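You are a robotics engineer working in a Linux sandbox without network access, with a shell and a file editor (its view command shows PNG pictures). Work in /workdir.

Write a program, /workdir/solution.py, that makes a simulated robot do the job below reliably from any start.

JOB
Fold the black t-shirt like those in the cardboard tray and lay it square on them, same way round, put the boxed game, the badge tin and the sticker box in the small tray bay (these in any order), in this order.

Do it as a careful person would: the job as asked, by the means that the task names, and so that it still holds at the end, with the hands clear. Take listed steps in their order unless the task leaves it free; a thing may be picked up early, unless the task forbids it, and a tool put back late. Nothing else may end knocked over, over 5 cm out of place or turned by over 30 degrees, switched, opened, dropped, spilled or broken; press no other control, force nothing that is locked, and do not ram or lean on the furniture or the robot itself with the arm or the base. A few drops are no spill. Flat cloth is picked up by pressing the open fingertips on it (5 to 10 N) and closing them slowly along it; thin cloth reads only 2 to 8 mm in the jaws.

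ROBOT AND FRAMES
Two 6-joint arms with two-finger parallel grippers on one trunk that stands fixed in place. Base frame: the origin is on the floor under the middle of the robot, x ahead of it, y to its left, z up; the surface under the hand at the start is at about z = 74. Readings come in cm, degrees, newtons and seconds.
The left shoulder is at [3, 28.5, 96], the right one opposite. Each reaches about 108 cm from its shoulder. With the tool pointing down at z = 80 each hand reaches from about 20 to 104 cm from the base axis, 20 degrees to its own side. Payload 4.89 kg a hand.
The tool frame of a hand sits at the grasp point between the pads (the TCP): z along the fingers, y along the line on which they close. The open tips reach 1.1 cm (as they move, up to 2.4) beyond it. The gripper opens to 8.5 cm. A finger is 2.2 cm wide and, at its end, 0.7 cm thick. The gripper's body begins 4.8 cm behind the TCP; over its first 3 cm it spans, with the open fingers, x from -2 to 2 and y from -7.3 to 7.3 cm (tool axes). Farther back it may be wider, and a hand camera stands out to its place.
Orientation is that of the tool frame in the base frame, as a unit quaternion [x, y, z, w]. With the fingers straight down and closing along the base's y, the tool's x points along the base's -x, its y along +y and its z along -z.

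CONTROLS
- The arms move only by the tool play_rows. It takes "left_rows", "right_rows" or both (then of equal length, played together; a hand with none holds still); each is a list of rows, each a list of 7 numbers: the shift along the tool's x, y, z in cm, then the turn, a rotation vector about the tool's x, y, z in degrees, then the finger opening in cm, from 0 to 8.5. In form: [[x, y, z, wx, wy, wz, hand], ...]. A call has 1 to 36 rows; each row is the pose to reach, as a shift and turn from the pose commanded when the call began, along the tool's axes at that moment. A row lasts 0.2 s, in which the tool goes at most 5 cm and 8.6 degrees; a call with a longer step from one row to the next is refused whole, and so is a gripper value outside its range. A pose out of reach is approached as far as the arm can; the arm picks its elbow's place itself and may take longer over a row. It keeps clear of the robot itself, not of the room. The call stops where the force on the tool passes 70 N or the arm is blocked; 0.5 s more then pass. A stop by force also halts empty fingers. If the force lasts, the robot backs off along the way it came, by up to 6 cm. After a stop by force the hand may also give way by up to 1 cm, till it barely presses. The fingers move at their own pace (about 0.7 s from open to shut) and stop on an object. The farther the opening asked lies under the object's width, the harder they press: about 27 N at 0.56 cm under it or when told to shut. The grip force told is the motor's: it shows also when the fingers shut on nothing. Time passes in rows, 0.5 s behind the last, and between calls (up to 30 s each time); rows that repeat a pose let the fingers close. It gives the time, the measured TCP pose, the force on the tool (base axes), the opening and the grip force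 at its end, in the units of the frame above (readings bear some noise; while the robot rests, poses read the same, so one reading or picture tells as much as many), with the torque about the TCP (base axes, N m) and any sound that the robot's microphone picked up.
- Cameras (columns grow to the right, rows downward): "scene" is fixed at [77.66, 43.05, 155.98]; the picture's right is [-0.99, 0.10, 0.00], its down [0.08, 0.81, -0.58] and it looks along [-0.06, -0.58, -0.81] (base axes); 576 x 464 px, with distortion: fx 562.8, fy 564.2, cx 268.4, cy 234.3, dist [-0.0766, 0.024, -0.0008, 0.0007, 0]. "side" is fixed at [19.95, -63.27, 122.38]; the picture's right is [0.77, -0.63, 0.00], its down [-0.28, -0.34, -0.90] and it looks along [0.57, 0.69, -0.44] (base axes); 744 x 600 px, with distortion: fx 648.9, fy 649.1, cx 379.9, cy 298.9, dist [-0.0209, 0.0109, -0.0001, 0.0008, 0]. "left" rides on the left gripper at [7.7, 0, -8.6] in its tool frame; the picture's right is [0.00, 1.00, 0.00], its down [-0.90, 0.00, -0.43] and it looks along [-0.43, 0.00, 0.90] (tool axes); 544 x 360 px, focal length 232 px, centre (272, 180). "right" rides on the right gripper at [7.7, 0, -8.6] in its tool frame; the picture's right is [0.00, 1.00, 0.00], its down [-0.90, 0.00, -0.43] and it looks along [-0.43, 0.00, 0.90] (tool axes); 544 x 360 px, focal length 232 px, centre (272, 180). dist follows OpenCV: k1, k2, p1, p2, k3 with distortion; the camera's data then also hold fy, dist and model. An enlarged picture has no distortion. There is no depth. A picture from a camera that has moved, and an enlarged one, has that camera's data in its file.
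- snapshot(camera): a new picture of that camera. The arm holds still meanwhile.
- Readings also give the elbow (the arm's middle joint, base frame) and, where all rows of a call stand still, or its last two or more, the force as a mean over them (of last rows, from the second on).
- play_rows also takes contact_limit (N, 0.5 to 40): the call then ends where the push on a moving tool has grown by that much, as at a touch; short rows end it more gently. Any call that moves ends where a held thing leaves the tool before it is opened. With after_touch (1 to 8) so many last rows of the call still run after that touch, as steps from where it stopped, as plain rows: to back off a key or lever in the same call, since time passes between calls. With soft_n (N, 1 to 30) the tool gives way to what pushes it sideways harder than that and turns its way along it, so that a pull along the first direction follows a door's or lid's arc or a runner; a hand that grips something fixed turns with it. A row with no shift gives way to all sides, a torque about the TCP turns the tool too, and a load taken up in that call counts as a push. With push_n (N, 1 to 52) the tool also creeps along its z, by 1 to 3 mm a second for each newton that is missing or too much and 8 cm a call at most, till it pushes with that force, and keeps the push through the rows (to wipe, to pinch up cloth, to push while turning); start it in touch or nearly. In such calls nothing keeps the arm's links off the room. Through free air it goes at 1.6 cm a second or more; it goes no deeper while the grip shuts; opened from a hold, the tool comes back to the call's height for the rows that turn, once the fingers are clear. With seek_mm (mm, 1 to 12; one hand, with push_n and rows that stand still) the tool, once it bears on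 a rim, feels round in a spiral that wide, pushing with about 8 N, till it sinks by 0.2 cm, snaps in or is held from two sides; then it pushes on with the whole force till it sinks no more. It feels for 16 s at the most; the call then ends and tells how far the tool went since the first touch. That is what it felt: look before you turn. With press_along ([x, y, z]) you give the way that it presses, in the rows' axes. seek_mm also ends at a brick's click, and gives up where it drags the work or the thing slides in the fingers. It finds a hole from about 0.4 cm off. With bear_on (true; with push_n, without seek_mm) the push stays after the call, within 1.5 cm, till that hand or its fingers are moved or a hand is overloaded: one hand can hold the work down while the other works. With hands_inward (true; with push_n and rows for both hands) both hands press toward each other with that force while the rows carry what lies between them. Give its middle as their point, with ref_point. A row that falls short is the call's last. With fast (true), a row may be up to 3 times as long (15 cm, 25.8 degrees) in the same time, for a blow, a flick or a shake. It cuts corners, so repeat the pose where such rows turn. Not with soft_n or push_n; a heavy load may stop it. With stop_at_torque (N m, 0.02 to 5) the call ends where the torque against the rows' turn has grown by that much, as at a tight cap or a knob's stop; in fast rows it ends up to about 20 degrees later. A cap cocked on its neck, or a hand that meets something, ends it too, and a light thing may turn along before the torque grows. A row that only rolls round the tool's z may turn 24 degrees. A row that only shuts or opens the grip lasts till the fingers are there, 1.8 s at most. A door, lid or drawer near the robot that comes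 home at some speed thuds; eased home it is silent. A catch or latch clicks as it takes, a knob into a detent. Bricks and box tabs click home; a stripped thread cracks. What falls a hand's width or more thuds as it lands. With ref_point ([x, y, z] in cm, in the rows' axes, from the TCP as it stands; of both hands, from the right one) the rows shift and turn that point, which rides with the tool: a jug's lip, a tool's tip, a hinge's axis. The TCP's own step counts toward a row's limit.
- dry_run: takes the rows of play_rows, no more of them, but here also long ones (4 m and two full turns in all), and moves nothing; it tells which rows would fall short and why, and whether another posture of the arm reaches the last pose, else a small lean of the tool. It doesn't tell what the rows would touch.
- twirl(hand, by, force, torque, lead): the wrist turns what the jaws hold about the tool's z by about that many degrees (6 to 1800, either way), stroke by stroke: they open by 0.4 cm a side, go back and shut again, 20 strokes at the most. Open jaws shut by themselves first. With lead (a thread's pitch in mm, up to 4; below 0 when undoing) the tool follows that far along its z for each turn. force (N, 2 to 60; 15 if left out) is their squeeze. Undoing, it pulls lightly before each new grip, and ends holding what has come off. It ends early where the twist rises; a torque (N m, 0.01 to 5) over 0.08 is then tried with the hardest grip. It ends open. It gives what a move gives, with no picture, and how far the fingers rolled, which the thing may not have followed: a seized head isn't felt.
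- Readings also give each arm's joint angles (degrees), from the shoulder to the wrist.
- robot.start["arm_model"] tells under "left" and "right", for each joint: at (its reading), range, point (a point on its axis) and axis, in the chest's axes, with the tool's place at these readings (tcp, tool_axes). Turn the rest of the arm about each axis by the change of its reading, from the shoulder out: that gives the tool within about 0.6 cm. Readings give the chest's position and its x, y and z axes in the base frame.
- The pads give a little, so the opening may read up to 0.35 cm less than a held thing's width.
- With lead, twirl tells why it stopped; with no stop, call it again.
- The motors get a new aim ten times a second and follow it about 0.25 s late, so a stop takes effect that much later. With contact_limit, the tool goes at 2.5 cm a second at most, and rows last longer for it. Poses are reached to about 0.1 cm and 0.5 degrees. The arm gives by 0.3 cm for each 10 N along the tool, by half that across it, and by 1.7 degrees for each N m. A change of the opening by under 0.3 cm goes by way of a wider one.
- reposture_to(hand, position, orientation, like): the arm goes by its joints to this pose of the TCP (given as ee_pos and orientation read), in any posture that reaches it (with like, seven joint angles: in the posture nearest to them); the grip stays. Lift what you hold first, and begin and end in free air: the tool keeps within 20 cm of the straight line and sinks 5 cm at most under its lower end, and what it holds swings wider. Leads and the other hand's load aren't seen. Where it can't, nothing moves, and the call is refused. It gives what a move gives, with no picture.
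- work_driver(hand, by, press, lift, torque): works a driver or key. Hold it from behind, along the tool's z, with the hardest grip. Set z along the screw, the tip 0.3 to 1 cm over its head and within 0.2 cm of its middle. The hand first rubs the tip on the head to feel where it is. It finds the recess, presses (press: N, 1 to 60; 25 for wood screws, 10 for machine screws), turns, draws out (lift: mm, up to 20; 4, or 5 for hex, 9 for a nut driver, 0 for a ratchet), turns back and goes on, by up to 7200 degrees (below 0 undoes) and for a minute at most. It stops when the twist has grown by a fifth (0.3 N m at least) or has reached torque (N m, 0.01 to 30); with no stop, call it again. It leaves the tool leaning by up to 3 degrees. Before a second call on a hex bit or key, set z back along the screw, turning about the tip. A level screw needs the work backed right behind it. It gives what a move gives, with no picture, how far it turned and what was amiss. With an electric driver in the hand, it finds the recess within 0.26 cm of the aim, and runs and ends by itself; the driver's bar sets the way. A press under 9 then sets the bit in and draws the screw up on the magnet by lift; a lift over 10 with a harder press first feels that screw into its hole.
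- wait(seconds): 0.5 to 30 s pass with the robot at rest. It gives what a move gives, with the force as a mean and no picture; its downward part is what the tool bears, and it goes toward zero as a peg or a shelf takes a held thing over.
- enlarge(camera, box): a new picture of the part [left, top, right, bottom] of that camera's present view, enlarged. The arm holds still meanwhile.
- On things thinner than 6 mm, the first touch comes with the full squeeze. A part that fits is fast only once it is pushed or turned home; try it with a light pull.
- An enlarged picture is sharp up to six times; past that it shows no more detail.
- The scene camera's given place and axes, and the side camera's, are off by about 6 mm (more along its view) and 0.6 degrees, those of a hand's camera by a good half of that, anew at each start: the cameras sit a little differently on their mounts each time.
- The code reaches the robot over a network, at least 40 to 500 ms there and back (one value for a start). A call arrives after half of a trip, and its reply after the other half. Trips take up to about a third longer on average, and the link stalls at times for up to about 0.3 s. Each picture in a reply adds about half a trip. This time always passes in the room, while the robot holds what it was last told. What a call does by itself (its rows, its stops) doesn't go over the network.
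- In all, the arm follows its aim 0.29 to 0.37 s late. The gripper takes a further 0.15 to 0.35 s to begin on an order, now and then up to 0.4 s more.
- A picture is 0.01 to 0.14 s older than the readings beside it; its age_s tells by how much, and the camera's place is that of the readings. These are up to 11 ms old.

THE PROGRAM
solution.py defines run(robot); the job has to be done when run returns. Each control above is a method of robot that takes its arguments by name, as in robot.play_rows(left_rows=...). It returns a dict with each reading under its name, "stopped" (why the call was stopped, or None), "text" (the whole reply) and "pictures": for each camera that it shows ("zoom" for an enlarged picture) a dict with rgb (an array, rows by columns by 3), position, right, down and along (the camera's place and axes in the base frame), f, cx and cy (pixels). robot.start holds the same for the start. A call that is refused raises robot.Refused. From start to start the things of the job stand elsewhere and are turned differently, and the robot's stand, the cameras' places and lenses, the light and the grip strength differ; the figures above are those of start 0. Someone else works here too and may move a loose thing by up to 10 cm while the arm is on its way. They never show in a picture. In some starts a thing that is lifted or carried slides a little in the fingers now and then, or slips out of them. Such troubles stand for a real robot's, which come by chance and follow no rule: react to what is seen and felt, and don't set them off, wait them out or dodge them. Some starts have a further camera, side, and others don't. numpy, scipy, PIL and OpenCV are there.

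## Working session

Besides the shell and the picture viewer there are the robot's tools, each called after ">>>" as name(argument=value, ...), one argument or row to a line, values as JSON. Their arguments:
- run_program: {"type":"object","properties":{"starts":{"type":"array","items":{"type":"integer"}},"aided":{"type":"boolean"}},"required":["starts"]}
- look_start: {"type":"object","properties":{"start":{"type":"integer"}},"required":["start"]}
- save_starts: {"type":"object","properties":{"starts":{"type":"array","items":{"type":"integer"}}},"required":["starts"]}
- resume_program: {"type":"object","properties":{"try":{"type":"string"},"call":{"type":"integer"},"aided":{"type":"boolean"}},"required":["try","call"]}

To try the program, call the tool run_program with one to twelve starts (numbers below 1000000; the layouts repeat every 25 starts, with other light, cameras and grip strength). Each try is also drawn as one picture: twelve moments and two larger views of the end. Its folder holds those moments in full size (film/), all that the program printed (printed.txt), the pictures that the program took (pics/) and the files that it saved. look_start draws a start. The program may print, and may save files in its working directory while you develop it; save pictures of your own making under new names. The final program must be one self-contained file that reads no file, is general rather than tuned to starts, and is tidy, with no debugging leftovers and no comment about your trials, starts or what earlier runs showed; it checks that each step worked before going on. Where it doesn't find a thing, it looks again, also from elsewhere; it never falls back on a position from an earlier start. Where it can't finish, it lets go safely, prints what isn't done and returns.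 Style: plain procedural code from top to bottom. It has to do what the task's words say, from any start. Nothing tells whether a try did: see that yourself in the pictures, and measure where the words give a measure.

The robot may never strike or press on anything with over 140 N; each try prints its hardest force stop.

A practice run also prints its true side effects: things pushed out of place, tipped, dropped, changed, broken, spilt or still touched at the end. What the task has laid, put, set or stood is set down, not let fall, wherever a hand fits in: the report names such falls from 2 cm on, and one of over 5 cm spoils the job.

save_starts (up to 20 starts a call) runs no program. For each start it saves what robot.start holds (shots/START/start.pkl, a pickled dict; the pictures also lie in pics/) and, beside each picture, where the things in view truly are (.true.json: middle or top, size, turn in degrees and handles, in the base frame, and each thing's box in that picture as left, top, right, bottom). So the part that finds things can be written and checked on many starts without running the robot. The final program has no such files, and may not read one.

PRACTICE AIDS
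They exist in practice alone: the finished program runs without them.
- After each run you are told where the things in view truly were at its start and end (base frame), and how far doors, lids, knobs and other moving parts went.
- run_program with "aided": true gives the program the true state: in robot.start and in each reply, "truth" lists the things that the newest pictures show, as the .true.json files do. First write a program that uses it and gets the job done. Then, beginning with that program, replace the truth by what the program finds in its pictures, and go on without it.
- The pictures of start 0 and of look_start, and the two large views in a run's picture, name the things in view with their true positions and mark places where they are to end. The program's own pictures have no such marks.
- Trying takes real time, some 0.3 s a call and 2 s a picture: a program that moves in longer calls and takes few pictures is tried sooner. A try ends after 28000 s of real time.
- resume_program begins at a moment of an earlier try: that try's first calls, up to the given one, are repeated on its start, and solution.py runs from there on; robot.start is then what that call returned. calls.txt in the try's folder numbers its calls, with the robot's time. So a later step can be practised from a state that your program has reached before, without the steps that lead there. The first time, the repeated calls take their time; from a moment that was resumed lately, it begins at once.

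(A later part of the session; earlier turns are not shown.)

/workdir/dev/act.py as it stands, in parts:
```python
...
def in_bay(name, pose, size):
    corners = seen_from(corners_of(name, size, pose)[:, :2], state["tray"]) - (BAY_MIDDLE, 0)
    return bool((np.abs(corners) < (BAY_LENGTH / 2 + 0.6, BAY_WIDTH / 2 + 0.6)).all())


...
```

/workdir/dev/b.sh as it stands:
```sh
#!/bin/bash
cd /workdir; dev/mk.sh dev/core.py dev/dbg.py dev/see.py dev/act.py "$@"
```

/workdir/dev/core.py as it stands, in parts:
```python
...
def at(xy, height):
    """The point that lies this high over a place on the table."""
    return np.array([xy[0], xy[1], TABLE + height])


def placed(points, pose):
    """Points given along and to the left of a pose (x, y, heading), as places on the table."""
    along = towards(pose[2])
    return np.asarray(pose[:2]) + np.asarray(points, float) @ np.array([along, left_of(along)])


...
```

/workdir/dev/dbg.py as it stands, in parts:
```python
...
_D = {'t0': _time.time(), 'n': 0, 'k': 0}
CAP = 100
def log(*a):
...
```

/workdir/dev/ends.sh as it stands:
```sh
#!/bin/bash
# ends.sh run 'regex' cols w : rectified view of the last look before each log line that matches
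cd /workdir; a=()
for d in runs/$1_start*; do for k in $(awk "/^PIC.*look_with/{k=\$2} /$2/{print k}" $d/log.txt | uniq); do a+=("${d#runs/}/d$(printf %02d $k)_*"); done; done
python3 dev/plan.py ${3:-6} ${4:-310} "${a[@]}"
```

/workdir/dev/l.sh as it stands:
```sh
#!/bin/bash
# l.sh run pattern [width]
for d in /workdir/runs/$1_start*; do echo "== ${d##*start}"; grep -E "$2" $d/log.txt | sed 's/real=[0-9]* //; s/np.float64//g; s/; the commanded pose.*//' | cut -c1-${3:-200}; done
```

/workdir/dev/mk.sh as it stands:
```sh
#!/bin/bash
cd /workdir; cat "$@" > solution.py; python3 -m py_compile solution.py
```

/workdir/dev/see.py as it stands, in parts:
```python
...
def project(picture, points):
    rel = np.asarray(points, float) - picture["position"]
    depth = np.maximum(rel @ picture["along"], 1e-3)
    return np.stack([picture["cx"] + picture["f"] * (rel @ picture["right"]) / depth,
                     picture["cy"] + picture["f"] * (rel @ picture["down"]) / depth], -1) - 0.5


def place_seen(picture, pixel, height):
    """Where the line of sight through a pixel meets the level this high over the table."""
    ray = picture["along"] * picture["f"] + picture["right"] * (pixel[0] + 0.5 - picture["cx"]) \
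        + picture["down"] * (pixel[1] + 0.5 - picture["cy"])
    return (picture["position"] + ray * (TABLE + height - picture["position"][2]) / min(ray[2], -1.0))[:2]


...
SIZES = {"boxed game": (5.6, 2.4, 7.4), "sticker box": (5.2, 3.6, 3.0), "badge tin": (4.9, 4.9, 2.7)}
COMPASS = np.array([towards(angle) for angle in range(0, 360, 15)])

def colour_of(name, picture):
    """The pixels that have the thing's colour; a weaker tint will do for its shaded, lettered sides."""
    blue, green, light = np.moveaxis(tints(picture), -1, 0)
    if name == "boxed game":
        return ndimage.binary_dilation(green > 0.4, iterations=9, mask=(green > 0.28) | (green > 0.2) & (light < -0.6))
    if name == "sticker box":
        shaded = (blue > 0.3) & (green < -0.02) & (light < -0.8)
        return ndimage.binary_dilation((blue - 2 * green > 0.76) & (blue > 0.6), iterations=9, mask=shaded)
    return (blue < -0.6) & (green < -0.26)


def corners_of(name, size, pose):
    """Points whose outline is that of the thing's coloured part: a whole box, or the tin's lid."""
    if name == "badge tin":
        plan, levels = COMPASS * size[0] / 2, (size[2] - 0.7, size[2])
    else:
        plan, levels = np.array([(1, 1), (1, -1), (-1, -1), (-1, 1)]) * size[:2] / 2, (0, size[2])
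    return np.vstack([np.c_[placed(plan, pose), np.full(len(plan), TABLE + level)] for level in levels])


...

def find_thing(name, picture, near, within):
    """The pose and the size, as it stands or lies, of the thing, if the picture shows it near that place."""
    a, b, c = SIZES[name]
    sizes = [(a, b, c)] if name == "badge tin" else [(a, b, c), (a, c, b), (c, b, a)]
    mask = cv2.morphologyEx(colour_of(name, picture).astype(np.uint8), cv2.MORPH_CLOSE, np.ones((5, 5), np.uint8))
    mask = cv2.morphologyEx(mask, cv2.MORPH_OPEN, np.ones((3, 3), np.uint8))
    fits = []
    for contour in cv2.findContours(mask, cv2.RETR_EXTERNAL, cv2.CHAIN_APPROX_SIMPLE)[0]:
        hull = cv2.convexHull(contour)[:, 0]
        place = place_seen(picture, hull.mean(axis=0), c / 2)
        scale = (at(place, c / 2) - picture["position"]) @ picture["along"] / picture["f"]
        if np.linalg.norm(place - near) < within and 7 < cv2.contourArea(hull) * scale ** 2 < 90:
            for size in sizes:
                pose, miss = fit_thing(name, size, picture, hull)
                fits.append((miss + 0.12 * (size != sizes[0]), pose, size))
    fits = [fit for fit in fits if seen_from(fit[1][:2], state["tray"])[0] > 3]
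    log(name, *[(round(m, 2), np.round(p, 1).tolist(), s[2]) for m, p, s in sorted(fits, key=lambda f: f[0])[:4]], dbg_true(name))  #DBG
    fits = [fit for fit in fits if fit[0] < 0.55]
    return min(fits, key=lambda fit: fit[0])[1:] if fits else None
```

View /workdir/view/out.png

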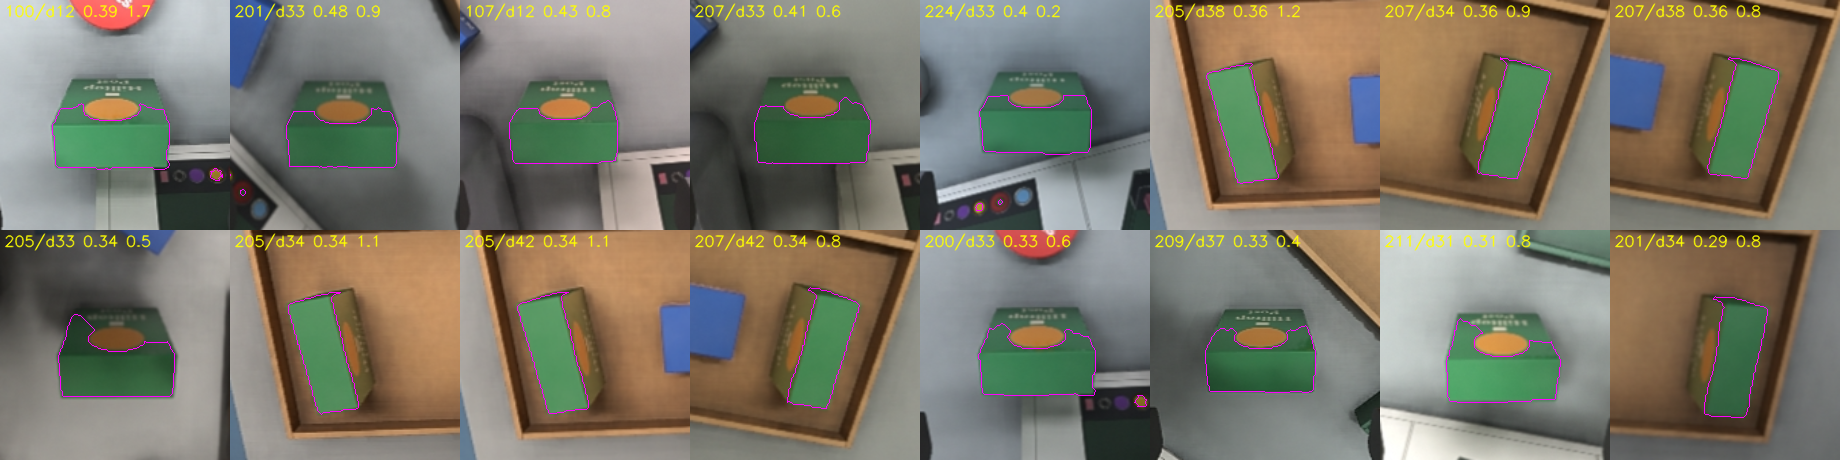

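```bash
cd /workdir && python3 - <<'E'
s=open('dev/see.py').read()
a=s.index('def corners_of'); b=s.index('def find_thing')
s=s[:a]+'''def footprint(name, size, pose):
    plan = COMPASS if name == "badge tin" else np.array([(1, 1), (1, -1), (-1, -1), (-1, 1)])
    return placed(plan * size[:2] / 2, pose)


def fit_thing(name, size, coloured, picture, pixels):
    """The pose at which the coloured upper share of a thing has the outline of the pixels, and the miss in cm."""
    start = place_seen(picture, (pixels.min(axis=0) + pixels.max(axis=0)) / 2, size[2] * (1 - coloured / 2))
    scale = (at(start, size[2] / 2) - picture["position"]) @ picture["along"] / picture["f"]
    extent = (pixels @ COMPASS.T).max(axis=0)

    def misses(pose):
        corners = [at(corner, size[2] * level) for corner in footprint(name, size, pose) for level in (1, 1 - coloured)]
        gaps = ((project(picture, corners) @ COMPASS.T).max(axis=0) - extent) * scale
        return gaps - 0.5 * gaps.mean()

    guesses = sorted((np.append(start, yaw) for yaw in range(10, 190, 15)), key=lambda pose: misses(pose).std())
    fits = [optimize.least_squares(misses, pose, x_scale=[1, 1, 15], max_nfev=12) for pose in guesses[:3]]
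    best = min(fits, key=lambda fit: fit.cost)
    return best.x, float(np.sqrt(np.mean(best.fun ** 2)))


'''+s[b:]
s=s.replace('''            for size in sizes:
                pose, miss = fit_thing(name, size, picture, hull)
                fits.append((miss + 0.12 * (size != sizes[0]), pose, size))''','''            for size, coloured in itertools.product(sizes, COLOURED[name]):
                pose, miss = fit_thing(name, size, coloured, picture, hull)
                fits.append((miss + 0.12 * (size != sizes[0]), pose, size))''')
s=s.replace('''COMPASS = np''','''COLOURED = {"boxed game": (1.0, 0.5, 0.15), "sticker box": (1.0, 0.5), "badge tin": (0.26,)}
COMPASS = np''')
s=s.replace("green > 0.4, iterations=9,","green > 0.4, iterations=20,")
open('dev/see.py','w').write(s)
s=open('dev/act.py').read()
s=s.replace("corners_of(name, size, pose)[:, :2]","footprint(name, size, pose)")
open('dev/act.py','w').write(s)
E
time python3 dev/t5.py '013_*' '009_*'
```

```text
('look_down_on', 'badge tin') 15 miss [0.03 0.04 0.05] err [0.31 0.52 0.7 ] wrong size 0
('look_down_on', 'boxed game') 15 miss [0.08 0.09 0.11] err [0.3  0.61 0.65] wrong size 0
('look_down_on', 'sticker box') 15 miss [0.07 0.1  0.12] err [0.22 0.45 0.54] wrong size 0
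('look_with', 'badge tin') 60 miss [0.05 0.08 0.08] err [0.38 0.85 1.03] wrong size 0
('look_with', 'boxed game') 60 miss [0.11 0.14 0.23] err [0.4  0.67 0.94] wrong size 0
('look_with', 'sticker box') 60 miss [0.1  0.14 0.16] err [0.4  0.78 0.93] wrong size 0
('pick_up', 'badge tin') 15 miss [0.04 0.06 0.08] err [0.3  0.49 0.55] wrong size 0
('pick_up', 'boxed game') 15 miss [0.13 0.16 0.18] err [0.26 0.54 0.75] wrong size 0
('pick_up', 'sticker box') 15 miss [0.08 0.11 0.11] err [0.37 0.52 0.67] wrong size 0
real	0m8.690s
user	0m15.608s
sys	0m0.882s
```

View /workdir/view/out.png

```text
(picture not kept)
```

```bash
cd /workdir && sed -i 's/^CAP = 100/CAP = 330/' dev/dbg.py && dev/b.sh && grep -n "VAR(" solution.py; for f in core see act; do cp dev/$f.py dev/${f}_014.py; done
```

```text
296:def VAR(k, *values):
```

>>> run_program(
  starts=[303,308,310,312,313,314,315,316,317,319,320,321],
  aided=false,
)

```text
start 303: the program ran to its end; ended at 265 s after 132 calls; force stops 0; side effects: none; picture: runs/014_start303/film.png
truly, at the start (base frame, cm): black t-shirt middle [43.2, -27.4, 77.2], its own corners (two of the hem, then the upper outer ends) [[51.1, -26.9, 74.1], [43.9, -27.9, 74.1], [38.3, -17.6, 74.1], [48.7, -35.1, 74.1]], the middle of its top edge [34.8, -25.3, 74.5], 20% lying open; boxed game middle [76.5, 11.8, 77.7], turned 97.0 degrees; small tray bay top [59.6, 4.7, 74.4], turned -92.0 degrees; badge tin middle [74.7, 2.7, 75.3], turned 59.0 degrees; sticker box middle [72.6, -7.5, 75.5], turned 125.0 degrees; care caddy middle [57.6, 37.0, 75.5], turned -90.0 degrees; air blower middle [40.0, 29.5, 79.1], turned -90.0 degrees; stall tray middle [44.6, 5.3, 75.4], turned -92.0 degrees; folded black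 t-shirt middle [38.3, 5.1, 77.5], turned -91.0 degrees; care kit leaflet middle [93.9, 27.0, 87.3], turned -90.0 degrees; folded black t-shirt middle [39.3, 5.3, 75.4], turned -94.0 degrees; contact fluid bottle middle [40.0, 37.0, 77.5], turned -90.0 degrees; swab tube middle [33.0, 29.5, 77.8], turned -90.0 degrees; black thumb nut middle [61.3, -67.0, 79.2], turned -90.0 degrees; screen spray bottle middle [40.0, 44.5, 79.0], turned -90.0 degrees; grey washing tub middle [89.8, -18.9, 78.2], turned -94.0 degrees
truly, at the end (base frame, cm): black t-shirt middle [36.8, 5.4, 80.2], its own corners (two of the hem, then the upper outer ends) [[44.6, 10.0, 79.6], [44.2, -1.0, 80.0], [38.2, 0.6, 80.6], [39.6, 2.9, 80.0]], the middle of its top edge [48.0, 6.1, 78.7], 27% lying open; boxed game middle [60.1, 12.1, 78.1], turned -2.0 degrees; small tray bay top [59.6, 4.7, 74.4], turned -92.0 degrees; badge tin middle [59.8, 4.2, 75.7], turned 67.0 degrees; sticker box middle [59.4, -3.0, 75.9], turned 87.0 degrees; stall tray middle [44.6, 5.3, 75.4], turned -92.0 degrees; folded black t-shirt middle [38.3, 5.1, 77.5], turned -91.0 degrees; folded black t-shirt middle [39.3, 5.3, 75.4], turned -94.0 degrees

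start 308: the program ran to its end; ended at 326 s after 159 calls; force stops 0; side effects: none; picture: runs/014_start308/film.png
truly, at the start (base frame, cm): black t-shirt middle [43.8, -25.6, 77.2], its own corners (two of the hem, then the upper outer ends) [[35.9, -26.1, 74.1], [43.1, -25.1, 74.1], [48.7, -35.4, 74.1], [38.3, -17.9, 74.1]], the middle of its top edge [52.2, -27.7, 74.5], 20% lying open; boxed game middle [75.5, 3.6, 77.7], turned -136.0 degrees; small tray bay top [58.4, 5.6, 74.4], turned -91.0 degrees; badge tin middle [77.6, 24.2, 75.3], turned 77.0 degrees; sticker box middle [69.2, 19.5, 75.5], turned 72.0 degrees; care caddy middle [57.6, 37.0, 75.5], turned -90.0 degrees; air blower middle [40.0, 29.5, 79.1], turned -90.0 degrees; contact fluid bottle middle [40.0, 37.0, 77.5], turned -90.0 degrees; swab tube middle [33.0, 29.5, 77.8], turned -90.0 degrees; screen spray bottle middle [40.0, 44.5, 79.0], turned -90.0 degrees; stall tray middle [43.4, 5.8, 75.4], turned -91.0 degrees; green nozzle cap middle [29.7, 33.3, 74.9], turned 90.0 degrees; folded black t-shirt middle [37.1, 5.4, 77.5], turned -89.0 degrees; folded black t-shirt middle [38.1, 5.7, 75.4], turned -92.0 degrees; blue cap middle [26.5, 29.5, 75.4], turned 90.0 degrees; grey washing tub middle [84.6, -23.2, 78.2], turned -119.0 degrees
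truly, at the end (base frame, cm): black t-shirt middle [52.2, -38.9, 75.2], its own corners (two of the hem, then the upper outer ends) [[29.7, -35.6, 74.6], [45.4, -29.0, 74.4], [72.9, -41.3, 74.9], [48.4, -25.6, 74.3]], the middle of its top edge [66.7, -40.3, 74.2], 38% lying open; boxed game middle [75.5, 3.6, 77.7], turned -136.0 degrees; small tray bay top [58.4, 5.6, 74.4], turned -91.0 degrees; badge tin middle [77.6, 24.2, 75.3], turned 77.0 degrees; sticker box middle [69.2, 19.5, 75.5], turned 72.0 degrees; burnt video chip middle [81.0, -58.8, 74.5], turned -90.0 degrees; burnt memory chip middle [84.2, -58.8, 74.5], turned -90.0 degrees; black thumb nut middle [61.3, -67.0, 79.2], turned -90.0 degrees; yellow cloth middle [94.5, -46.2, 75.8], its own corners [[88.7, -40.2, 75.5], [89.0, -48.1, 74.0], [97.5, -56.4, 74.1], [103.4, -34.4, 74.1]], 30% lying open; grey washing tub middle [86.1, -22.9, 78.2], turned -118.0 degrees; new memory chip middle [71.8, -69.5, 75.3], turned -90.0 degrees; new video chip middle [76.2, -69.5, 75.3], turned -90.0 degrees; chip pad middle [74.0, -69.5, 74.4], turned -90.0 degrees; tin shield middle [56.5, -73.2, 77.7], turned -90.0 degrees; black thumb nut middle [61.3, -79.4, 79.2], turned -90.0 degrees
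Stopped: the arm did not get there
Not done: the t-shirt folded and laid on the others; the boxed game put in the small bay; the sticker box put in the small bay; the badge tin put in the small bay

start 310: the program ran to its end; ended at 452 s after 210 calls; force stops 0; side effects: none; picture: runs/014_start310/film.png
truly, at the start (base frame, cm): black t-shirt middle [43.2, -37.4, 77.2], its own corners (two of the hem, then the upper outer ends) [[51.1, -36.9, 74.1], [43.9, -37.9, 74.1], [38.3, -27.6, 74.1], [48.7, -45.1, 74.1]], the middle of its top edge [34.8, -35.3, 74.5], 20% lying open; boxed game middle [79.7, -0.9, 77.7], turned -74.0 degrees; small tray bay top [60.9, -0.8, 74.4], turned -85.0 degrees; badge tin middle [73.2, -2.0, 75.3], turned -100.0 degrees; sticker box middle [74.5, 11.6, 75.5], turned -10.0 degrees; care caddy middle [57.6, 27.0, 75.5], turned -90.0 degrees; care kit leaflet middle [93.9, 17.0, 87.3], turned -90.0 degrees; contact fluid bottle middle [40.0, 27.0, 77.5], turned -90.0 degrees; screen spray bottle middle [40.0, 34.5, 79.0], turned -90.0 degrees; air blower middle [40.0, 19.5, 79.1], turned -90.0 degrees; folded black t-shirt middle [39.7, -3.2, 77.5], turned -83.0 degrees; stall tray middle [45.9, -2.2, 75.4], turned -85.0 degrees; swab tube middle [33.0, 19.5, 77.8], turned -90.0 degrees; folded black t-shirt middle [40.9, -2.3, 75.4], turned -86.0 degrees; contact eraser middle [33.0, 27.0, 76.3], turned -90.0 degrees; key brush middle [33.0, 34.5, 77.8], turned -90.0 degrees
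truly, at the end (base frame, cm): black t-shirt middle [39.6, -3.5, 80.1], its own corners (two of the hem, then the upper outer ends) [[43.3, 1.5, 79.3], [47.8, -8.5, 78.7], [45.5, -6.8, 80.1], [44.7, 1.8, 81.5]], the middle of its top edge [52.4, -3.1, 78.2], 29% lying open; boxed game middle [61.9, -7.8, 78.1], turned -85.0 degrees; small tray bay top [60.9, -0.8, 74.4], turned -85.0 degrees; badge tin middle [61.2, 0.0, 75.7], turned -163.0 degrees; sticker box middle [60.5, 6.9, 75.9], turned -85.0 degrees; stall tray middle [46.0, -2.2, 75.4], turned -85.0 degrees; folded black t-shirt middle [39.7, -3.2, 77.5], turned -83.0 degrees; folded black t-shirt middle [40.9, -2.3, 75.4], turned -86.0 degrees; care kit leaflet middle [93.9, 17.0, 87.3], turned -90.0 degrees

start 312: the program ran to its end; ended at 275 s after 140 calls; force stops 0; side effects: none; picture: runs/014_start312/film.png
truly, at the start (base frame, cm): black t-shirt middle [53.8, -15.6, 77.2], its own corners (two of the hem, then the upper outer ends) [[45.9, -16.1, 74.1], [53.1, -15.1, 74.1], [58.7, -25.4, 74.1], [48.3, -7.9, 74.1]], the middle of its top edge [62.2, -17.7, 74.5], 20% lying open; boxed game middle [81.2, 15.9, 77.7], turned -64.0 degrees; small tray bay top [70.4, 15.3, 74.4], turned -94.0 degrees; badge tin middle [83.5, 2.2, 75.3], turned 24.0 degrees; sticker box middle [87.3, 26.9, 75.5], turned 45.0 degrees; air blower middle [50.0, 39.5, 79.1], turned -90.0 degrees; swab tube middle [43.0, 39.5, 77.8], turned -90.0 degrees; contact fluid bottle middle [50.0, 47.0, 77.5], turned -90.0 degrees; folded black t-shirt middle [49.2, 16.3, 77.5], turned -93.0 degrees; contact eraser middle [43.0, 47.0, 76.3], turned -90.0 degrees; folded black t-shirt middle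 [50.2, 16.4, 75.4], turned -95.0 degrees; blue cap middle [36.5, 39.5, 75.4], turned 90.0 degrees; green nozzle cap middle [39.7, 43.3, 74.9], turned 90.0 degrees; stall tray middle [55.5, 16.4, 75.4], turned -94.0 degrees; screen spray bottle middle [50.0, 54.5, 79.0], turned -90.0 degrees; care caddy middle [67.6, 47.0, 75.5], turned -90.0 degrees
truly, at the end (base frame, cm): black t-shirt middle [47.7, 15.9, 80.0], its own corners (two of the hem, then the upper outer ends) [[55.3, 23.4, 80.0], [52.6, 10.6, 79.6], [51.1, 14.4, 80.9], [49.7, 16.9, 79.5]], the middle of its top edge [59.4, 15.9, 78.7], 29% lying open; boxed game middle [69.8, 8.1, 78.1], turned 176.0 degrees; small tray bay top [70.4, 15.3, 74.4], turned -94.0 degrees; badge tin middle [70.1, 15.4, 75.7], turned -49.0 degrees; sticker box middle [70.8, 22.8, 75.9], turned -94.0 degrees; stall tray middle [55.5, 16.4, 75.4], turned -94.0 degrees; folded black t-shirt middle [49.1, 16.3, 77.5], turned -93.0 degrees; folded black t-shirt middle [50.1, 16.4, 75.4], turned -95.0 degrees

start 313: the program ran to its end; ended at 300 s after 141 calls; force stops 0; side effects: none; picture: runs/014_start313/film.png
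truly, at the start (base frame, cm): black t-shirt middle [48.8, -20.6, 77.2], its own corners (two of the hem, then the upper outer ends) [[40.9, -21.1, 74.1], [48.1, -20.1, 74.1], [53.7, -30.4, 74.1], [43.3, -12.9, 74.1]], the middle of its top edge [57.2, -22.7, 74.5], 20% lying open; boxed game middle [76.2, 16.4, 77.7], turned -77.0 degrees; small tray bay top [63.7, 7.0, 74.4], turned -90.0 degrees; badge tin middle [78.0, -0.8, 75.3], turned -33.0 degrees; sticker box middle [82.3, 29.8, 75.5], turned -42.0 degrees; care caddy middle [62.6, 42.0, 75.5], turned -90.0 degrees; air blower middle [45.0, 34.5, 79.1], turned -90.0 degrees; contact fluid bottle middle [45.0, 42.0, 77.5], turned -90.0 degrees; folded black t-shirt middle [42.4, 6.5, 77.5], turned -89.0 degrees; swab tube middle [38.0, 34.5, 77.8], turned -90.0 degrees; stall tray middle [48.7, 6.9, 75.4], turned -90.0 degrees; screen spray bottle middle [45.0, 49.5, 79.0], turned -90.0 degrees; folded black t-shirt middle [43.4, 6.9, 75.4], turned -91.0 degrees; care kit leaflet middle [98.9, 32.0, 87.3], turned -90.0 degrees; key brush middle [38.0, 49.5, 77.8], turned -90.0 degrees
truly, at the end (base frame, cm): black t-shirt middle [40.4, 7.4, 80.1], its own corners (two of the hem, then the upper outer ends) [[47.3, 12.4, 79.5], [48.1, 1.1, 79.7], [45.5, 3.2, 82.2], [43.0, 9.9, 80.4]], the middle of its top edge [50.8, 8.4, 78.7], 26% lying open; boxed game middle [63.5, 14.4, 78.1], turned -176.0 degrees; small tray bay top [63.7, 7.0, 74.4], turned -90.0 degrees; badge tin middle [63.5, 7.1, 75.7], turned 58.0 degrees; sticker box middle [63.6, -0.4, 75.9], turned -180.0 degrees; stall tray middle [48.7, 7.0, 75.4], turned -90.0 degrees; folded black t-shirt middle [42.4, 6.5, 77.5], turned -89.0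 degrees; folded black t-shirt middle [43.4, 6.9, 75.4], turned -91.0 degrees

start 314: the program ran to its end; ended at 360 s after 168 calls; force stops 0; side effects: none; picture: runs/014_start314/film.png
truly, at the start (base frame, cm): black t-shirt middle [43.2, -27.4, 77.2], its own corners (two of the hem, then the upper outer ends) [[51.1, -26.9, 74.1], [43.9, -27.9, 74.1], [38.3, -17.6, 74.1], [48.7, -35.1, 74.1]], the middle of its top edge [34.8, -25.3, 74.5], 20% lying open; boxed game middle [69.4, -10.8, 77.7], turned -36.0 degrees; small tray bay top [59.8, 10.1, 74.4], turned -88.0 degrees; badge tin middle [77.2, 17.0, 75.3], turned -84.0 degrees; sticker box middle [72.8, 6.4, 75.5], turned 120.0 degrees; care caddy middle [57.6, 37.0, 75.5], turned -90.0 degrees; air blower middle [40.0, 29.5, 79.1], turned -90.0 degrees; contact fluid bottle middle [40.0, 37.0, 77.5], turned -90.0 degrees; stall tray middle [44.8, 9.6, 75.4], turned -88.0 degrees; folded black t-shirt middle [38.5, 8.9, 77.5], turned -87.0 degrees; swab tube middle [33.0, 29.5, 77.8], turned -90.0 degrees; folded black t-shirt middle [39.7, 9.5, 75.4], turned -89.0 degrees; screen spray bottle middle [40.0, 44.5, 79.0], turned -90.0 degrees; contact eraser middle [33.0, 37.0, 76.3], turned -90.0 degrees; green nozzle cap middle [29.7, 33.3, 74.9], turned 90.0 degrees; key brush middle [33.0, 44.5, 77.8], turned -90.0 degrees
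truly, at the end (base frame, cm): black t-shirt middle [38.6, 9.2, 79.7], its own corners (two of the hem, then the upper outer ends) [[39.3, 14.2, 80.2], [39.2, -1.2, 78.4], [46.7, 4.8, 78.8], [49.5, 16.6, 78.2]], the middle of its top edge [51.8, 7.8, 75.2], 35% lying open; boxed game middle [59.8, 2.4, 78.1], turned -88.0 degrees; small tray bay top [59.8, 10.1, 74.4], turned -88.0 degrees; badge tin middle [59.5, 10.7, 75.7], turned -168.0 degrees; sticker box middle [59.1, 17.3, 75.9], turned -178.0 degrees; stall tray middle [44.8, 9.6, 75.4], turned -88.0 degrees; folded black t-shirt middle [38.5, 8.9, 77.5], turned -87.0 degrees; folded black t-shirt middle [39.7, 9.5, 75.4], turned -89.0 degrees; care kit leaflet middle [93.9, 27.0, 87.3], turned -90.0 degrees

start 315: the program ran to its end; ended at 283 s after 139 calls; force stops 0; side effects: none; picture: runs/014_start315/film.png
truly, at the start (base frame, cm): black t-shirt middle [43.8, -35.6, 77.2], its own corners (two of the hem, then the upper outer ends) [[35.9, -36.1, 74.1], [43.1, -35.1, 74.1], [48.7, -45.4, 74.1], [38.3, -27.9, 74.1]], the middle of its top edge [52.2, -37.7, 74.5], 20% lying open; boxed game middle [77.6, 15.4, 77.7], turned 170.0 degrees; small tray bay top [59.4, -6.2, 74.4], turned -91.0 degrees; badge tin middle [78.5, 3.2, 75.3], turned 44.0 degrees; sticker box middle [73.8, -16.9, 75.5], turned 29.0 degrees; air blower middle [40.0, 19.5, 79.1], turned -90.0 degrees; care caddy middle [57.6, 27.0, 75.5], turned -90.0 degrees; contact fluid bottle middle [40.0, 27.0, 77.5], turned -90.0 degrees; swab tube middle [33.0, 19.5, 77.8], turned -90.0 degrees; stall tray middle [44.4, -5.9, 75.4], turned -91.0 degrees; folded black t-shirt middle [38.1, -6.2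, 77.5], turned -90.0 degrees; folded black t-shirt middle [39.1, -5.9, 75.4], turned -93.0 degrees; screen spray bottle middle [40.0, 34.5, 79.0], turned -90.0 degrees; contact eraser middle [33.0, 27.0, 76.3], turned -90.0 degrees; blue cap middle [26.5, 19.5, 75.4], turned 90.0 degrees; key brush middle [33.0, 34.5, 77.8], turned -90.0 degrees
truly, at the end (base frame, cm): black t-shirt middle [37.7, -5.7, 80.0], its own corners (two of the hem, then the upper outer ends) [[44.0, 0.2, 78.9], [44.7, -9.4, 79.6], [44.5, -7.8, 79.9], [41.2, -4.1, 79.4]], the middle of its top edge [49.7, -5.2, 78.4], 27% lying open; boxed game middle [59.8, 1.4, 78.1], turned 89.0 degrees; small tray bay top [59.4, -6.2, 74.4], turned -91.0 degrees; badge tin middle [59.6, -5.8, 75.7], turned -47.0 degrees; sticker box middle [59.6, -13.6, 75.9], turned 89.0 degrees; air blower middle [40.0, 19.5, 79.1], turned -90.0 degrees; contact fluid bottle middle [40.0, 27.0, 77.5], turned -90.0 degrees; swab tube middle [33.0, 19.5, 77.8], turned -90.0 degrees; screen spray bottle middle [40.0, 34.5, 79.0], turned -90.0 degrees; contact eraser middle [33.0, 27.0, 76.3], turned -90.0 degrees; care caddy middle [57.6, 27.0, 75.5], turned -90.0 degrees; key brush middle [33.0, 34.5, 77.8], turned -90.0 degrees; blue cap middle [26.5, 19.5, 75.4], turned 90.0 degrees; stall tray middle [44.4, -5.9, 75.4], turned -91.0 degrees; purple cap middle [26.5, 27.0, 74.8], turned 90.0 degrees; folded black t-shirt middle [38.1, -6.2, 77.5], turned -90.0 degrees

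start 316: the program ran to its end; ended at 281 s after 139 calls; force stops 0; side effects: none; picture: runs/014_start316/film.png
truly, at the start (base frame, cm): black t-shirt middle [48.8, -25.5, 77.2], its own corners (two of the hem, then the upper outer ends) [[40.9, -26.0, 74.1], [48.1, -25.1, 74.1], [53.8, -35.4, 74.1], [43.3, -17.9, 74.1]], the middle of its top edge [57.2, -27.7, 74.5], 20% lying open; boxed game middle [79.4, -0.3, 77.7], turned 44.0 degrees; small tray bay top [66.3, 10.2, 74.4], turned -79.0 degrees; badge tin middle [82.1, 25.2, 75.3], turned 168.0 degrees; sticker box middle [82.1, 12.7, 75.5], turned -162.0 degrees; air blower middle [45.0, 29.5, 79.1], turned -90.0 degrees; swab tube middle [38.0, 29.5, 77.8], turned -90.0 degrees; contact fluid bottle middle [45.0, 37.0, 77.5], turned -90.0 degrees; screen spray bottle middle [45.0, 44.5, 79.0], turned -90.0 degrees; contact eraser middle [38.0, 37.0, 76.3], turned -90.0 degrees; care caddy middle [62.6, 37.0, 75.5], turned -90.0 degrees; key brush middle [38.0, 44.5, 77.8], turned -90.0 degrees; green nozzle cap middle [34.7, 33.3, 74.9], turned 90.0 degrees; blue cap middle [31.5, 29.5, 75.4], turned 90.0 degrees; grey washing tub middle [91.7, -19.9, 78.2], turned -89.0 degrees; purple cap middle [31.5, 37.0, 74.8], turned 90.0 degrees
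truly, at the end (base frame, cm): black t-shirt middle [45.1, 5.6, 80.0], its own corners (two of the hem, then the upper outer ends) [[50.4, 12.7, 79.6], [54.3, 2.6, 79.0], [49.3, 3.8, 80.0], [48.4, 8.8, 79.7]], the middle of its top edge [56.5, 7.0, 78.7], 28% lying open; boxed game middle [67.8, 3.3, 78.1], turned 101.0 degrees; small tray bay top [66.3, 10.2, 74.4], turned -79.0 degrees; badge tin middle [64.8, 18.2, 75.7], turned 110.0 degrees; sticker box middle [66.4, 10.9, 75.9], turned 101.0 degrees; stall tray middle [51.5, 7.4, 75.4], turned -79.0 degrees; folded black t-shirt middle [45.4, 5.8, 77.5], turned -78.0 degrees; care kit leaflet middle [98.9, 27.0, 87.3], turned -90.0 degrees; folded black t-shirt middle [46.5, 7.0, 75.4], turned -81.0 degrees; care caddy middle [62.6, 37.0, 75.5], turned -90.0 degrees

start 317: the program ran to its end; ended at 293 s after 153 calls; force stops 0; side effects: none; picture: runs/014_start317/film.png
truly, at the start (base frame, cm): black t-shirt middle [43.8, -30.6, 77.2], its own corners (two of the hem, then the upper outer ends) [[35.9, -31.1, 74.1], [43.1, -30.1, 74.1], [48.7, -40.4, 74.1], [38.3, -22.9, 74.1]], the middle of its top edge [52.2, -32.7, 74.5], 20% lying open; boxed game middle [73.3, -0.9, 77.7], turned -134.0 degrees; small tray bay top [59.0, 3.0, 74.4], turned -88.0 degrees; badge tin middle [70.9, -14.9, 75.3], turned -139.0 degrees; sticker box middle [77.2, 13.2, 75.5], turned -39.0 degrees; air blower middle [40.0, 24.5, 79.1], turned -90.0 degrees; care caddy middle [57.6, 32.0, 75.5], turned -90.0 degrees; contact fluid bottle middle [40.0, 32.0, 77.5], turned -90.0 degrees; swab tube middle [33.0, 24.5, 77.8], turned -90.0 degrees; folded black t-shirt middle [37.7, 1.8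, 77.5], turned -87.0 degrees; stall tray middle [44.0, 2.5, 75.4], turned -88.0 degrees; folded black t-shirt middle [38.9, 2.4, 75.4], turned -89.0 degrees; screen spray bottle middle [40.0, 39.5, 79.0], turned -90.0 degrees; contact eraser middle [33.0, 32.0, 76.3], turned -90.0 degrees; key brush middle [33.0, 39.5, 77.8], turned -90.0 degrees
truly, at the end (base frame, cm): black t-shirt middle [38.7, 3.0, 79.9], its own corners (two of the hem, then the upper outer ends) [[44.5, 11.5, 78.4], [42.3, -0.8, 79.2], [44.2, -0.1, 78.9], [45.9, 7.1, 79.7]], the middle of its top edge [50.0, 2.3, 76.8], 31% lying open; boxed game middle [59.4, -4.5, 78.1], turned -88.0 degrees; small tray bay top [59.0, 3.0, 74.4], turned -88.0 degrees; badge tin middle [59.1, 3.0, 75.7], turned -52.0 degrees; sticker box middle [58.8, 10.7, 75.9], turned -88.0 degrees; stall tray middle [44.0, 2.5, 75.4], turned -88.0 degrees; folded black t-shirt middle [37.7, 1.8, 77.5], turned -87.0 degrees; folded black t-shirt middle [38.9, 2.4, 75.4], turned -89.0 degrees

start 319: the program ran to its end; ended at 331 s after 160 calls; force stops 0; side effects: none; picture: runs/014_start319/film.png
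truly, at the start (base frame, cm): black t-shirt middle [48.8, -35.6, 77.2], its own corners (two of the hem, then the upper outer ends) [[40.9, -36.1, 74.1], [48.1, -35.1, 74.1], [53.7, -45.4, 74.1], [43.3, -27.9, 74.1]], the middle of its top edge [57.2, -37.7, 74.5], 20% lying open; boxed game middle [79.6, 9.6, 77.7], turned -74.0 degrees; small tray bay top [68.3, -5.4, 74.4], turned -89.0 degrees; badge tin middle [79.9, -18.9, 75.3], turned -4.0 degrees; sticker box middle [81.1, 0.7, 75.5], turned 90.0 degrees; screen spray bottle middle [45.0, 34.5, 79.0], turned -90.0 degrees; key brush middle [38.0, 34.5, 77.8], turned -90.0 degrees; folded black t-shirt middle [47.0, -6.2, 77.5], turned -88.0 degrees; stall tray middle [53.3, -5.7, 75.4], turned -89.0 degrees; yellow screw cap middle [31.5, 34.5, 74.8], turned 90.0 degrees; black thumb nut middle [66.3, -77.0, 79.2], turned -90.0 degrees; folded black t-shirt middle [48.0, -5.7, 75.4], turned -90.0 degrees
truly, at the end (base frame, cm): black t-shirt middle [45.6, -6.3, 80.1], its own corners (two of the hem, then the upper outer ends) [[53.7, -1.8, 79.4], [53.6, -12.2, 79.5], [51.6, -8.0, 80.5], [49.8, -3.0, 80.0]], the middle of its top edge [56.8, -5.8, 78.7], 26% lying open; boxed game middle [68.5, 3.2, 78.1], turned -94.0 degrees; small tray bay top [68.3, -5.4, 74.4], turned -89.0 degrees; badge tin middle [68.8, -12.4, 75.7], turned 107.0 degrees; sticker box middle [68.7, -4.9, 75.9], turned -179.0 degrees; air blower middle [45.0, 19.5, 79.1], turned -90.0 degrees; contact fluid bottle middle [45.0, 27.0, 77.5], turned -90.0 degrees; swab tube middle [38.0, 19.5, 77.8], turned -90.0 degrees; screen spray bottle middle [45.0, 34.5, 79.0], turned -90.0 degrees; contact eraser middle [38.0, 27.0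, 76.3], turned -90.0 degrees; key brush middle [38.0, 34.5, 77.8], turned -90.0 degrees; care caddy middle [62.6, 27.0, 75.5], turned -90.0 degrees; green nozzle cap middle [34.7, 23.3, 74.9], turned 90.0 degrees; blue cap middle [31.5, 19.5, 75.4], turned 90.0 degrees; purple cap middle [31.5, 27.0, 74.8], turned 90.0 degrees; stall tray middle [53.3, -5.7, 75.4], turned -89.0 degrees

start 320: the program ran to its end; ended at 335 s after 148 calls; force stops 0; side effects: none; picture: runs/014_start320/film.png
truly, at the start (base frame, cm): black t-shirt middle [48.8, -20.6, 77.2], its own corners (two of the hem, then the upper outer ends) [[40.9, -21.1, 74.1], [48.1, -20.1, 74.1], [53.7, -30.4, 74.1], [43.3, -12.9, 74.1]], the middle of its top edge [57.2, -22.7, 74.5], 20% lying open; boxed game middle [80.9, 12.2, 77.7], turned 111.0 degrees; small tray bay top [64.6, 12.4, 74.4], turned -92.0 degrees; badge tin middle [78.0, 20.6, 75.3], turned 163.0 degrees; sticker box middle [79.7, -2.7, 75.5], turned -132.0 degrees; air blower middle [45.0, 34.5, 79.1], turned -90.0 degrees; contact fluid bottle middle [45.0, 42.0, 77.5], turned -90.0 degrees; swab tube middle [38.0, 34.5, 77.8], turned -90.0 degrees; care caddy middle [62.6, 42.0, 75.5], turned -90.0 degrees; screen spray bottle middle [45.0, 49.5, 79.0], turned -90.0 degrees; contact eraser middle [38.0, 42.0, 76.3], turned -90.0 degrees; folded black t-shirt middle [43.3, 12.7, 77.5], turned -91.0 degrees; key brush middle [38.0, 49.5, 77.8], turned -90.0 degrees; stall tray middle [49.6, 12.9, 75.4], turned -92.0 degrees; folded black t-shirt middle [44.3, 12.9, 75.4], turned -93.0 degrees; green nozzle cap middle [34.7, 38.3, 74.9], turned 90.0 degrees
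truly, at the end (base frame, cm): black t-shirt middle [42.3, 12.8, 80.0], its own corners (two of the hem, then the upper outer ends) [[50.5, 18.4, 78.7], [49.0, 9.1, 79.0], [48.2, 8.2, 80.5], [46.4, 15.6, 79.4]], the middle of its top edge [54.0, 14.6, 78.7], 28% lying open; boxed game middle [64.3, 4.1, 78.1], turned -1.0 degrees; small tray bay top [64.6, 12.4, 74.4], turned -92.0 degrees; badge tin middle [64.7, 19.4, 75.7], turned 92.0 degrees; sticker box middle [64.6, 11.9, 75.9], turned 178.0 degrees; stall tray middle [49.6, 12.9, 75.4], turned -92.0 degrees; folded black t-shirt middle [43.3, 12.7, 77.5], turned -91.0 degrees; folded black t-shirt middle [44.3, 12.9, 75.4], turned -93.0 degrees

start 321: the program ran to its end; ended at 325 s after 139 calls; force stops 0; side effects: none; picture: runs/014_start321/film.png
truly, at the start (base frame, cm): black t-shirt middle [53.8, -15.6, 77.2], its own corners (two of the hem, then the upper outer ends) [[45.9, -16.1, 74.1], [53.1, -15.1, 74.1], [58.7, -25.4, 74.1], [48.3, -7.9, 74.1]], the middle of its top edge [62.2, -17.7, 74.5], 20% lying open; boxed game middle [87.2, 28.2, 77.7], turned 137.0 degrees; small tray bay top [70.1, 20.8, 74.4], turned -90.0 degrees; badge tin middle [85.9, 15.8, 75.3], turned 73.0 degrees; sticker box middle [76.6, -1.3, 75.5], turned -94.0 degrees; care caddy middle [67.6, 47.0, 75.5], turned -90.0 degrees; air blower middle [50.0, 39.5, 79.1], turned -90.0 degrees; contact fluid bottle middle [50.0, 47.0, 77.5], turned -90.0 degrees; stall tray middle [55.1, 20.8, 75.4], turned -90.0 degrees; screen spray bottle middle [50.0, 54.5, 79.0], turned -90.0 degrees; swab tube middle [43.0, 39.5, 77.8], turned -90.0 degrees; folded black t-shirt middle [48.8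, 20.4, 77.5], turned -89.0 degrees; care kit leaflet middle [103.9, 37.0, 87.3], turned -90.0 degrees; folded black t-shirt middle [49.8, 20.8, 75.4], turned -92.0 degrees; contact eraser middle [43.0, 47.0, 76.3], turned -90.0 degrees; key brush middle [43.0, 54.5, 77.8], turned -90.0 degrees
truly, at the end (base frame, cm): black t-shirt middle [47.3, 20.8, 80.1], its own corners (two of the hem, then the upper outer ends) [[53.4, 30.6, 78.5], [51.1, 15.7, 78.9], [51.8, 21.9, 80.4], [52.7, 20.0, 78.6]], the middle of its top edge [59.8, 22.6, 78.7], 29% lying open; boxed game middle [70.1, 28.0, 78.1], turned 90.0 degrees; small tray bay top [70.1, 20.8, 74.4], turned -90.0 degrees; badge tin middle [69.9, 20.3, 75.7], turned 3.0 degrees; sticker box middle [69.9, 13.3, 75.9], turned -90.0 degrees; stall tray middle [55.1, 20.8, 75.4], turned -90.0 degrees; folded black t-shirt middle [48.8, 20.4, 77.5], turned -89.0 degrees; folded black t-shirt middle [49.8, 20.8, 75.4], turned -92.0 degrees; care kit leaflet middle [103.9, 37.0, 87.3], turned -90.0 degrees
```

```bash
cd /workdir; dev/l.sh 014 '^(TROUBLE|packet|end |lay |spread|flat)' 130; dev/ends.sh 014 '^end' 6 310
```

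```text
== 303
spread [38.26, -17.3] [48.99, -35.7] [51.2, -15.25] 120.26 0.0 0.0
lay [65.88, -18.47] [39.28, -18.72] 26.6 [24.5, -32.25, 0.0] 89.46
flat [25.17, -35.34, 3.78] 43.85 0.17 15.1 1410.69 0.44
packet [37.15, -34.71, 1.17] 21.7 17.78 371.19
end [37.74, 5.17, -0.65] [37.94, 5.36, -0.65] 22.54 19.28 0.0 98.56 [-3.86, 1.4]
== 308
spread [37.27, -17.29] [48.23, -35.71] [50.4, -15.0] 120.76 0.0 0.0
lay [32.17, -21.68] [58.77, -17.67] 26.9 [20.0, -37.0, 3.0] -95.56
flat [20.63, -38.48, 4.42] 43.74 0.24 15.6 1404.56 -1.55
TROUBLE the hands did not get down to the cloth
spread [62.81, -31.91] [22.69, -43.34] [51.4, -15.0] 15.9 12.0 33.0
spread [56.25, -29.32] [30.25, -46.43] [51.4, -15.0] 33.34 0.0 15.0
spread [41.69, -21.22] [36.31, -46.78] [51.4, -15.0] 78.11 0.0 3.0
spread [30.54, -8.08] [66.96, -45.67] [51.4, -15.0] 134.08 0.0 0.0
spread [65.79, -13.4] [37.96, -46.85] [51.4, -15.0] 50.23 0.0 0.0
spread [65.16, -29.18] [31.59, -46.32] [51.4, -15.0] 27.04 9.0 12.0
TROUBLE the hands did not get down to the cloth
spread [34.98, -37.98] [72.77, -43.77] [51.4, -15.0] 171.28 12.0 0.0
TROUBLE the arm did not get there
== 310
spread [39.01, -26.79] [49.74, -44.96] [51.7, -23.88] 120.56 0.0 0.0
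lay [68.69, -26.75] [41.91, -25.75] 26.8 [23.75, -40.88, 6.0] 98.14
flat [24.33, -40.81, 5.77] 43.52 0.31 14.6 1341.12 -1.37
TROUBLE the hands did not get down to the cloth
spread [64.7, -22.5] [26.3, -44.75] [51.7, -23.88] 30.08 0.0 24.0
spread [43.15, -28.72] [72.35, -53.28] [51.7, -23.88] 139.93 0.0 0.0
spread [69.55, -28.14] [33.2, -55.11] [51.7, -23.88] 36.57 15.0 6.0
spread [63.41, -24.28] [31.34, -54.72] [51.7, -23.88] 43.5 0.0 9.0
lay [66.39, -22.65] [39.39, -21.94] 27.0 [23.75, -40.88, 6.0] 97.51
flat [26.28, -41.41, 6.51] 43.32 0.4 14.1 1255.88 -1.59
packet [37.39, -38.77, 8.81] 22.48 18.1 383.62
end [39.58, -2.78, 6.41] [40.84, -3.09, 8.59] 23.12 19.38 0.06 90.31 [-2.06, -0.69]
== 312
spread [47.54, -7.53] [58.71, -25.72] [55.5, -5.12] 121.57 0.0 0.0
lay [37.64, -11.97] [64.0, -7.69] 26.7 [34.25, -23.12, 0.0] -99.23
flat [34.71, -24.46, 1.09] 43.68 0.22 15.3 1390.06 -0.97
packet [46.52, -24.39, 4.09] 22.46 18.82 404.5
end [48.69, 16.19, -2.54] [48.26, 16.26, 1.44] 23.32 20.03 0.56 89.38 [-2.73, 0.34]
== 313
spread [41.77, -12.03] [52.73, -30.22] [53.2, -10.25] 121.07 0.0 0.0
lay [39.05, -11.93] [65.33, -10.93] 26.3 [27.5, -30.25, 0.0] -92.19
flat [26.52, -32.46, 2.79] 43.8 0.19 15.0 1354.31 0.63
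packet [37.86, -32.4, 0.92] 21.38 18.43 385.44
end [41.39, 6.82, 1.58] [41.0, 7.46, 5.42] 22.02 19.01 0.44 87.12 [-3.41, 1.43]
== 314
spread [39.04, -18.28] [49.96, -35.97] [49.9, -20.88] 121.69 0.0 0.0
lay [59.28, -21.2] [35.27, -26.06] 24.5 [22.25, -37.88, 0.0] 78.57
flat [25.33, -37.7, -2.45] 42.42 0.34 12.8 1205.56 -1.69
lay [67.29, -27.38] [66.82, -51.48] 24.11 [22.25, -37.88, 0.0] 1.11
flat [23.24, -38.25, -1.31] 43.31 0.4 13.6 1242.75 -2.0
packet [35.47, -38.2, 2.04] 25.62 17.63 423.88
end [38.61, 8.66, 3.36] [38.68, 9.23, 6.63] 25.16 21.23 7.88 87.44 [-1.38, 0.11]
== 315
spread [38.01, -27.79] [48.74, -45.96] [51.7, -26.0] 120.56 0.0 0.0
lay [33.12, -32.94] [59.79, -28.7] 27.0 [23.75, -43.0, 6.0] -93.02
flat [25.7, -43.39, 6.76] 43.09 0.18 15.6 1367.38 0.39
packet [37.61, -42.77, 7.05] 22.34 16.41 357.75
end [37.9, -6.48, -0.29] [38.59, -5.81, 1.32] 23.3 17.97 0.0 92.62 [-2.0, 1.46]
== 316
spread [42.76, -17.29] [53.49, -35.46] [53.6, -14.5] 120.56 0.0 0.0
lay [35.9, -20.97] [62.51, -17.01] 26.9 [27.5, -33.5, 3.0] -95.47
flat [28.46, -33.76, 3.36] 43.01 0.28 15.3 1360.81 -1.16
packet [40.2, -31.87, 4.35] 21.5 18.48 382.94
end [45.12, 5.98, 11.48] [45.54, 6.1, 12.53] 22.64 20.29 0.0 94.19 [-2.47, -0.75]
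== 317
spread [38.76, -22.04] [49.49, -40.21] [52.0, -22.38] 120.56 0.0 0.0
lay [37.47, -27.44] [62.55, -24.98] 25.2 [23.5, -38.38, 3.0] -92.6
flat [25.49, -37.68, 3.62] 43.59 0.21 15.0 1366.81 1.15
packet [38.65, -37.03, 2.61] 23.52 17.66 406.06
end [38.03, 1.99, 3.01] [38.59, 3.02, 5.96] 23.62 19.58 7.12 99.69 [-0.31, 0.9]
== 319
spread [42.51, -27.54] [53.24, -45.71] [53.4, -25.62] 120.56 0.0 0.0
lay [34.88, -32.23] [61.52, -28.51] 26.9 [25.0, -42.62, 6.0] -91.97
spread [38.5, -23.73] [45.5, -64.52] [53.4, -25.62] 99.73 0.0 0.0
lay [38.75, -26.25] [65.65, -25.75] 26.9 [25.0, -42.62, 6.0] -85.07
flat [25.62, -42.23, 5.11] 43.07 0.19 15.7 1380.19 -1.93
packet [36.93, -41.07, 7.76] 21.9 16.78 353.94
end [46.43, -6.32, 2.25] [46.9, -6.07, 0.66] 22.6 17.5 0.0 91.75 [-2.79, 0.33]
== 320
spread [42.51, -12.29] [53.24, -30.46] [53.5, -9.5] 120.56 0.0 0.0
lay [36.15, -15.44] [63.0, -11.76] 27.1 [29.25, -27.5, 0.0] -97.81
flat [35.84, -20.69, -14.52] 39.78 0.37 10.1 1148.94 -9.11
lay [75.8, -20.06] [72.52, -40.5] 20.7 [29.25, -27.5, 0.0] 9.11
flat [30.49, -28.43, 0.94] 42.89 0.24 15.3 1327.25 0.22
packet [42.25, -28.65, 3.73] 22.14 17.98 384.25
end [42.76, 12.78, -0.12] [42.78, 12.64, 4.85] 23.74 19.78 1.56 96.81 [-3.07, 0.43]
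== 321
spread [47.04, -7.28] [58.21, -25.47] [55.3, -8.5] 121.57 0.0 0.0
lay [41.51, -10.46] [67.6, -9.52] 26.1 [31.75, -26.5, 0.0] -92.05
flat [35.47, -29.24, 1.44] 42.4 0.17 14.2 1309.94 3.7
packet [47.34, -29.48, -1.13] 22.84 18.19 406.81
end [48.04, 20.51, 2.21] [48.31, 20.55, 5.73] 24.1 19.48 0.06 97.5 [-1.96, 1.82]
```

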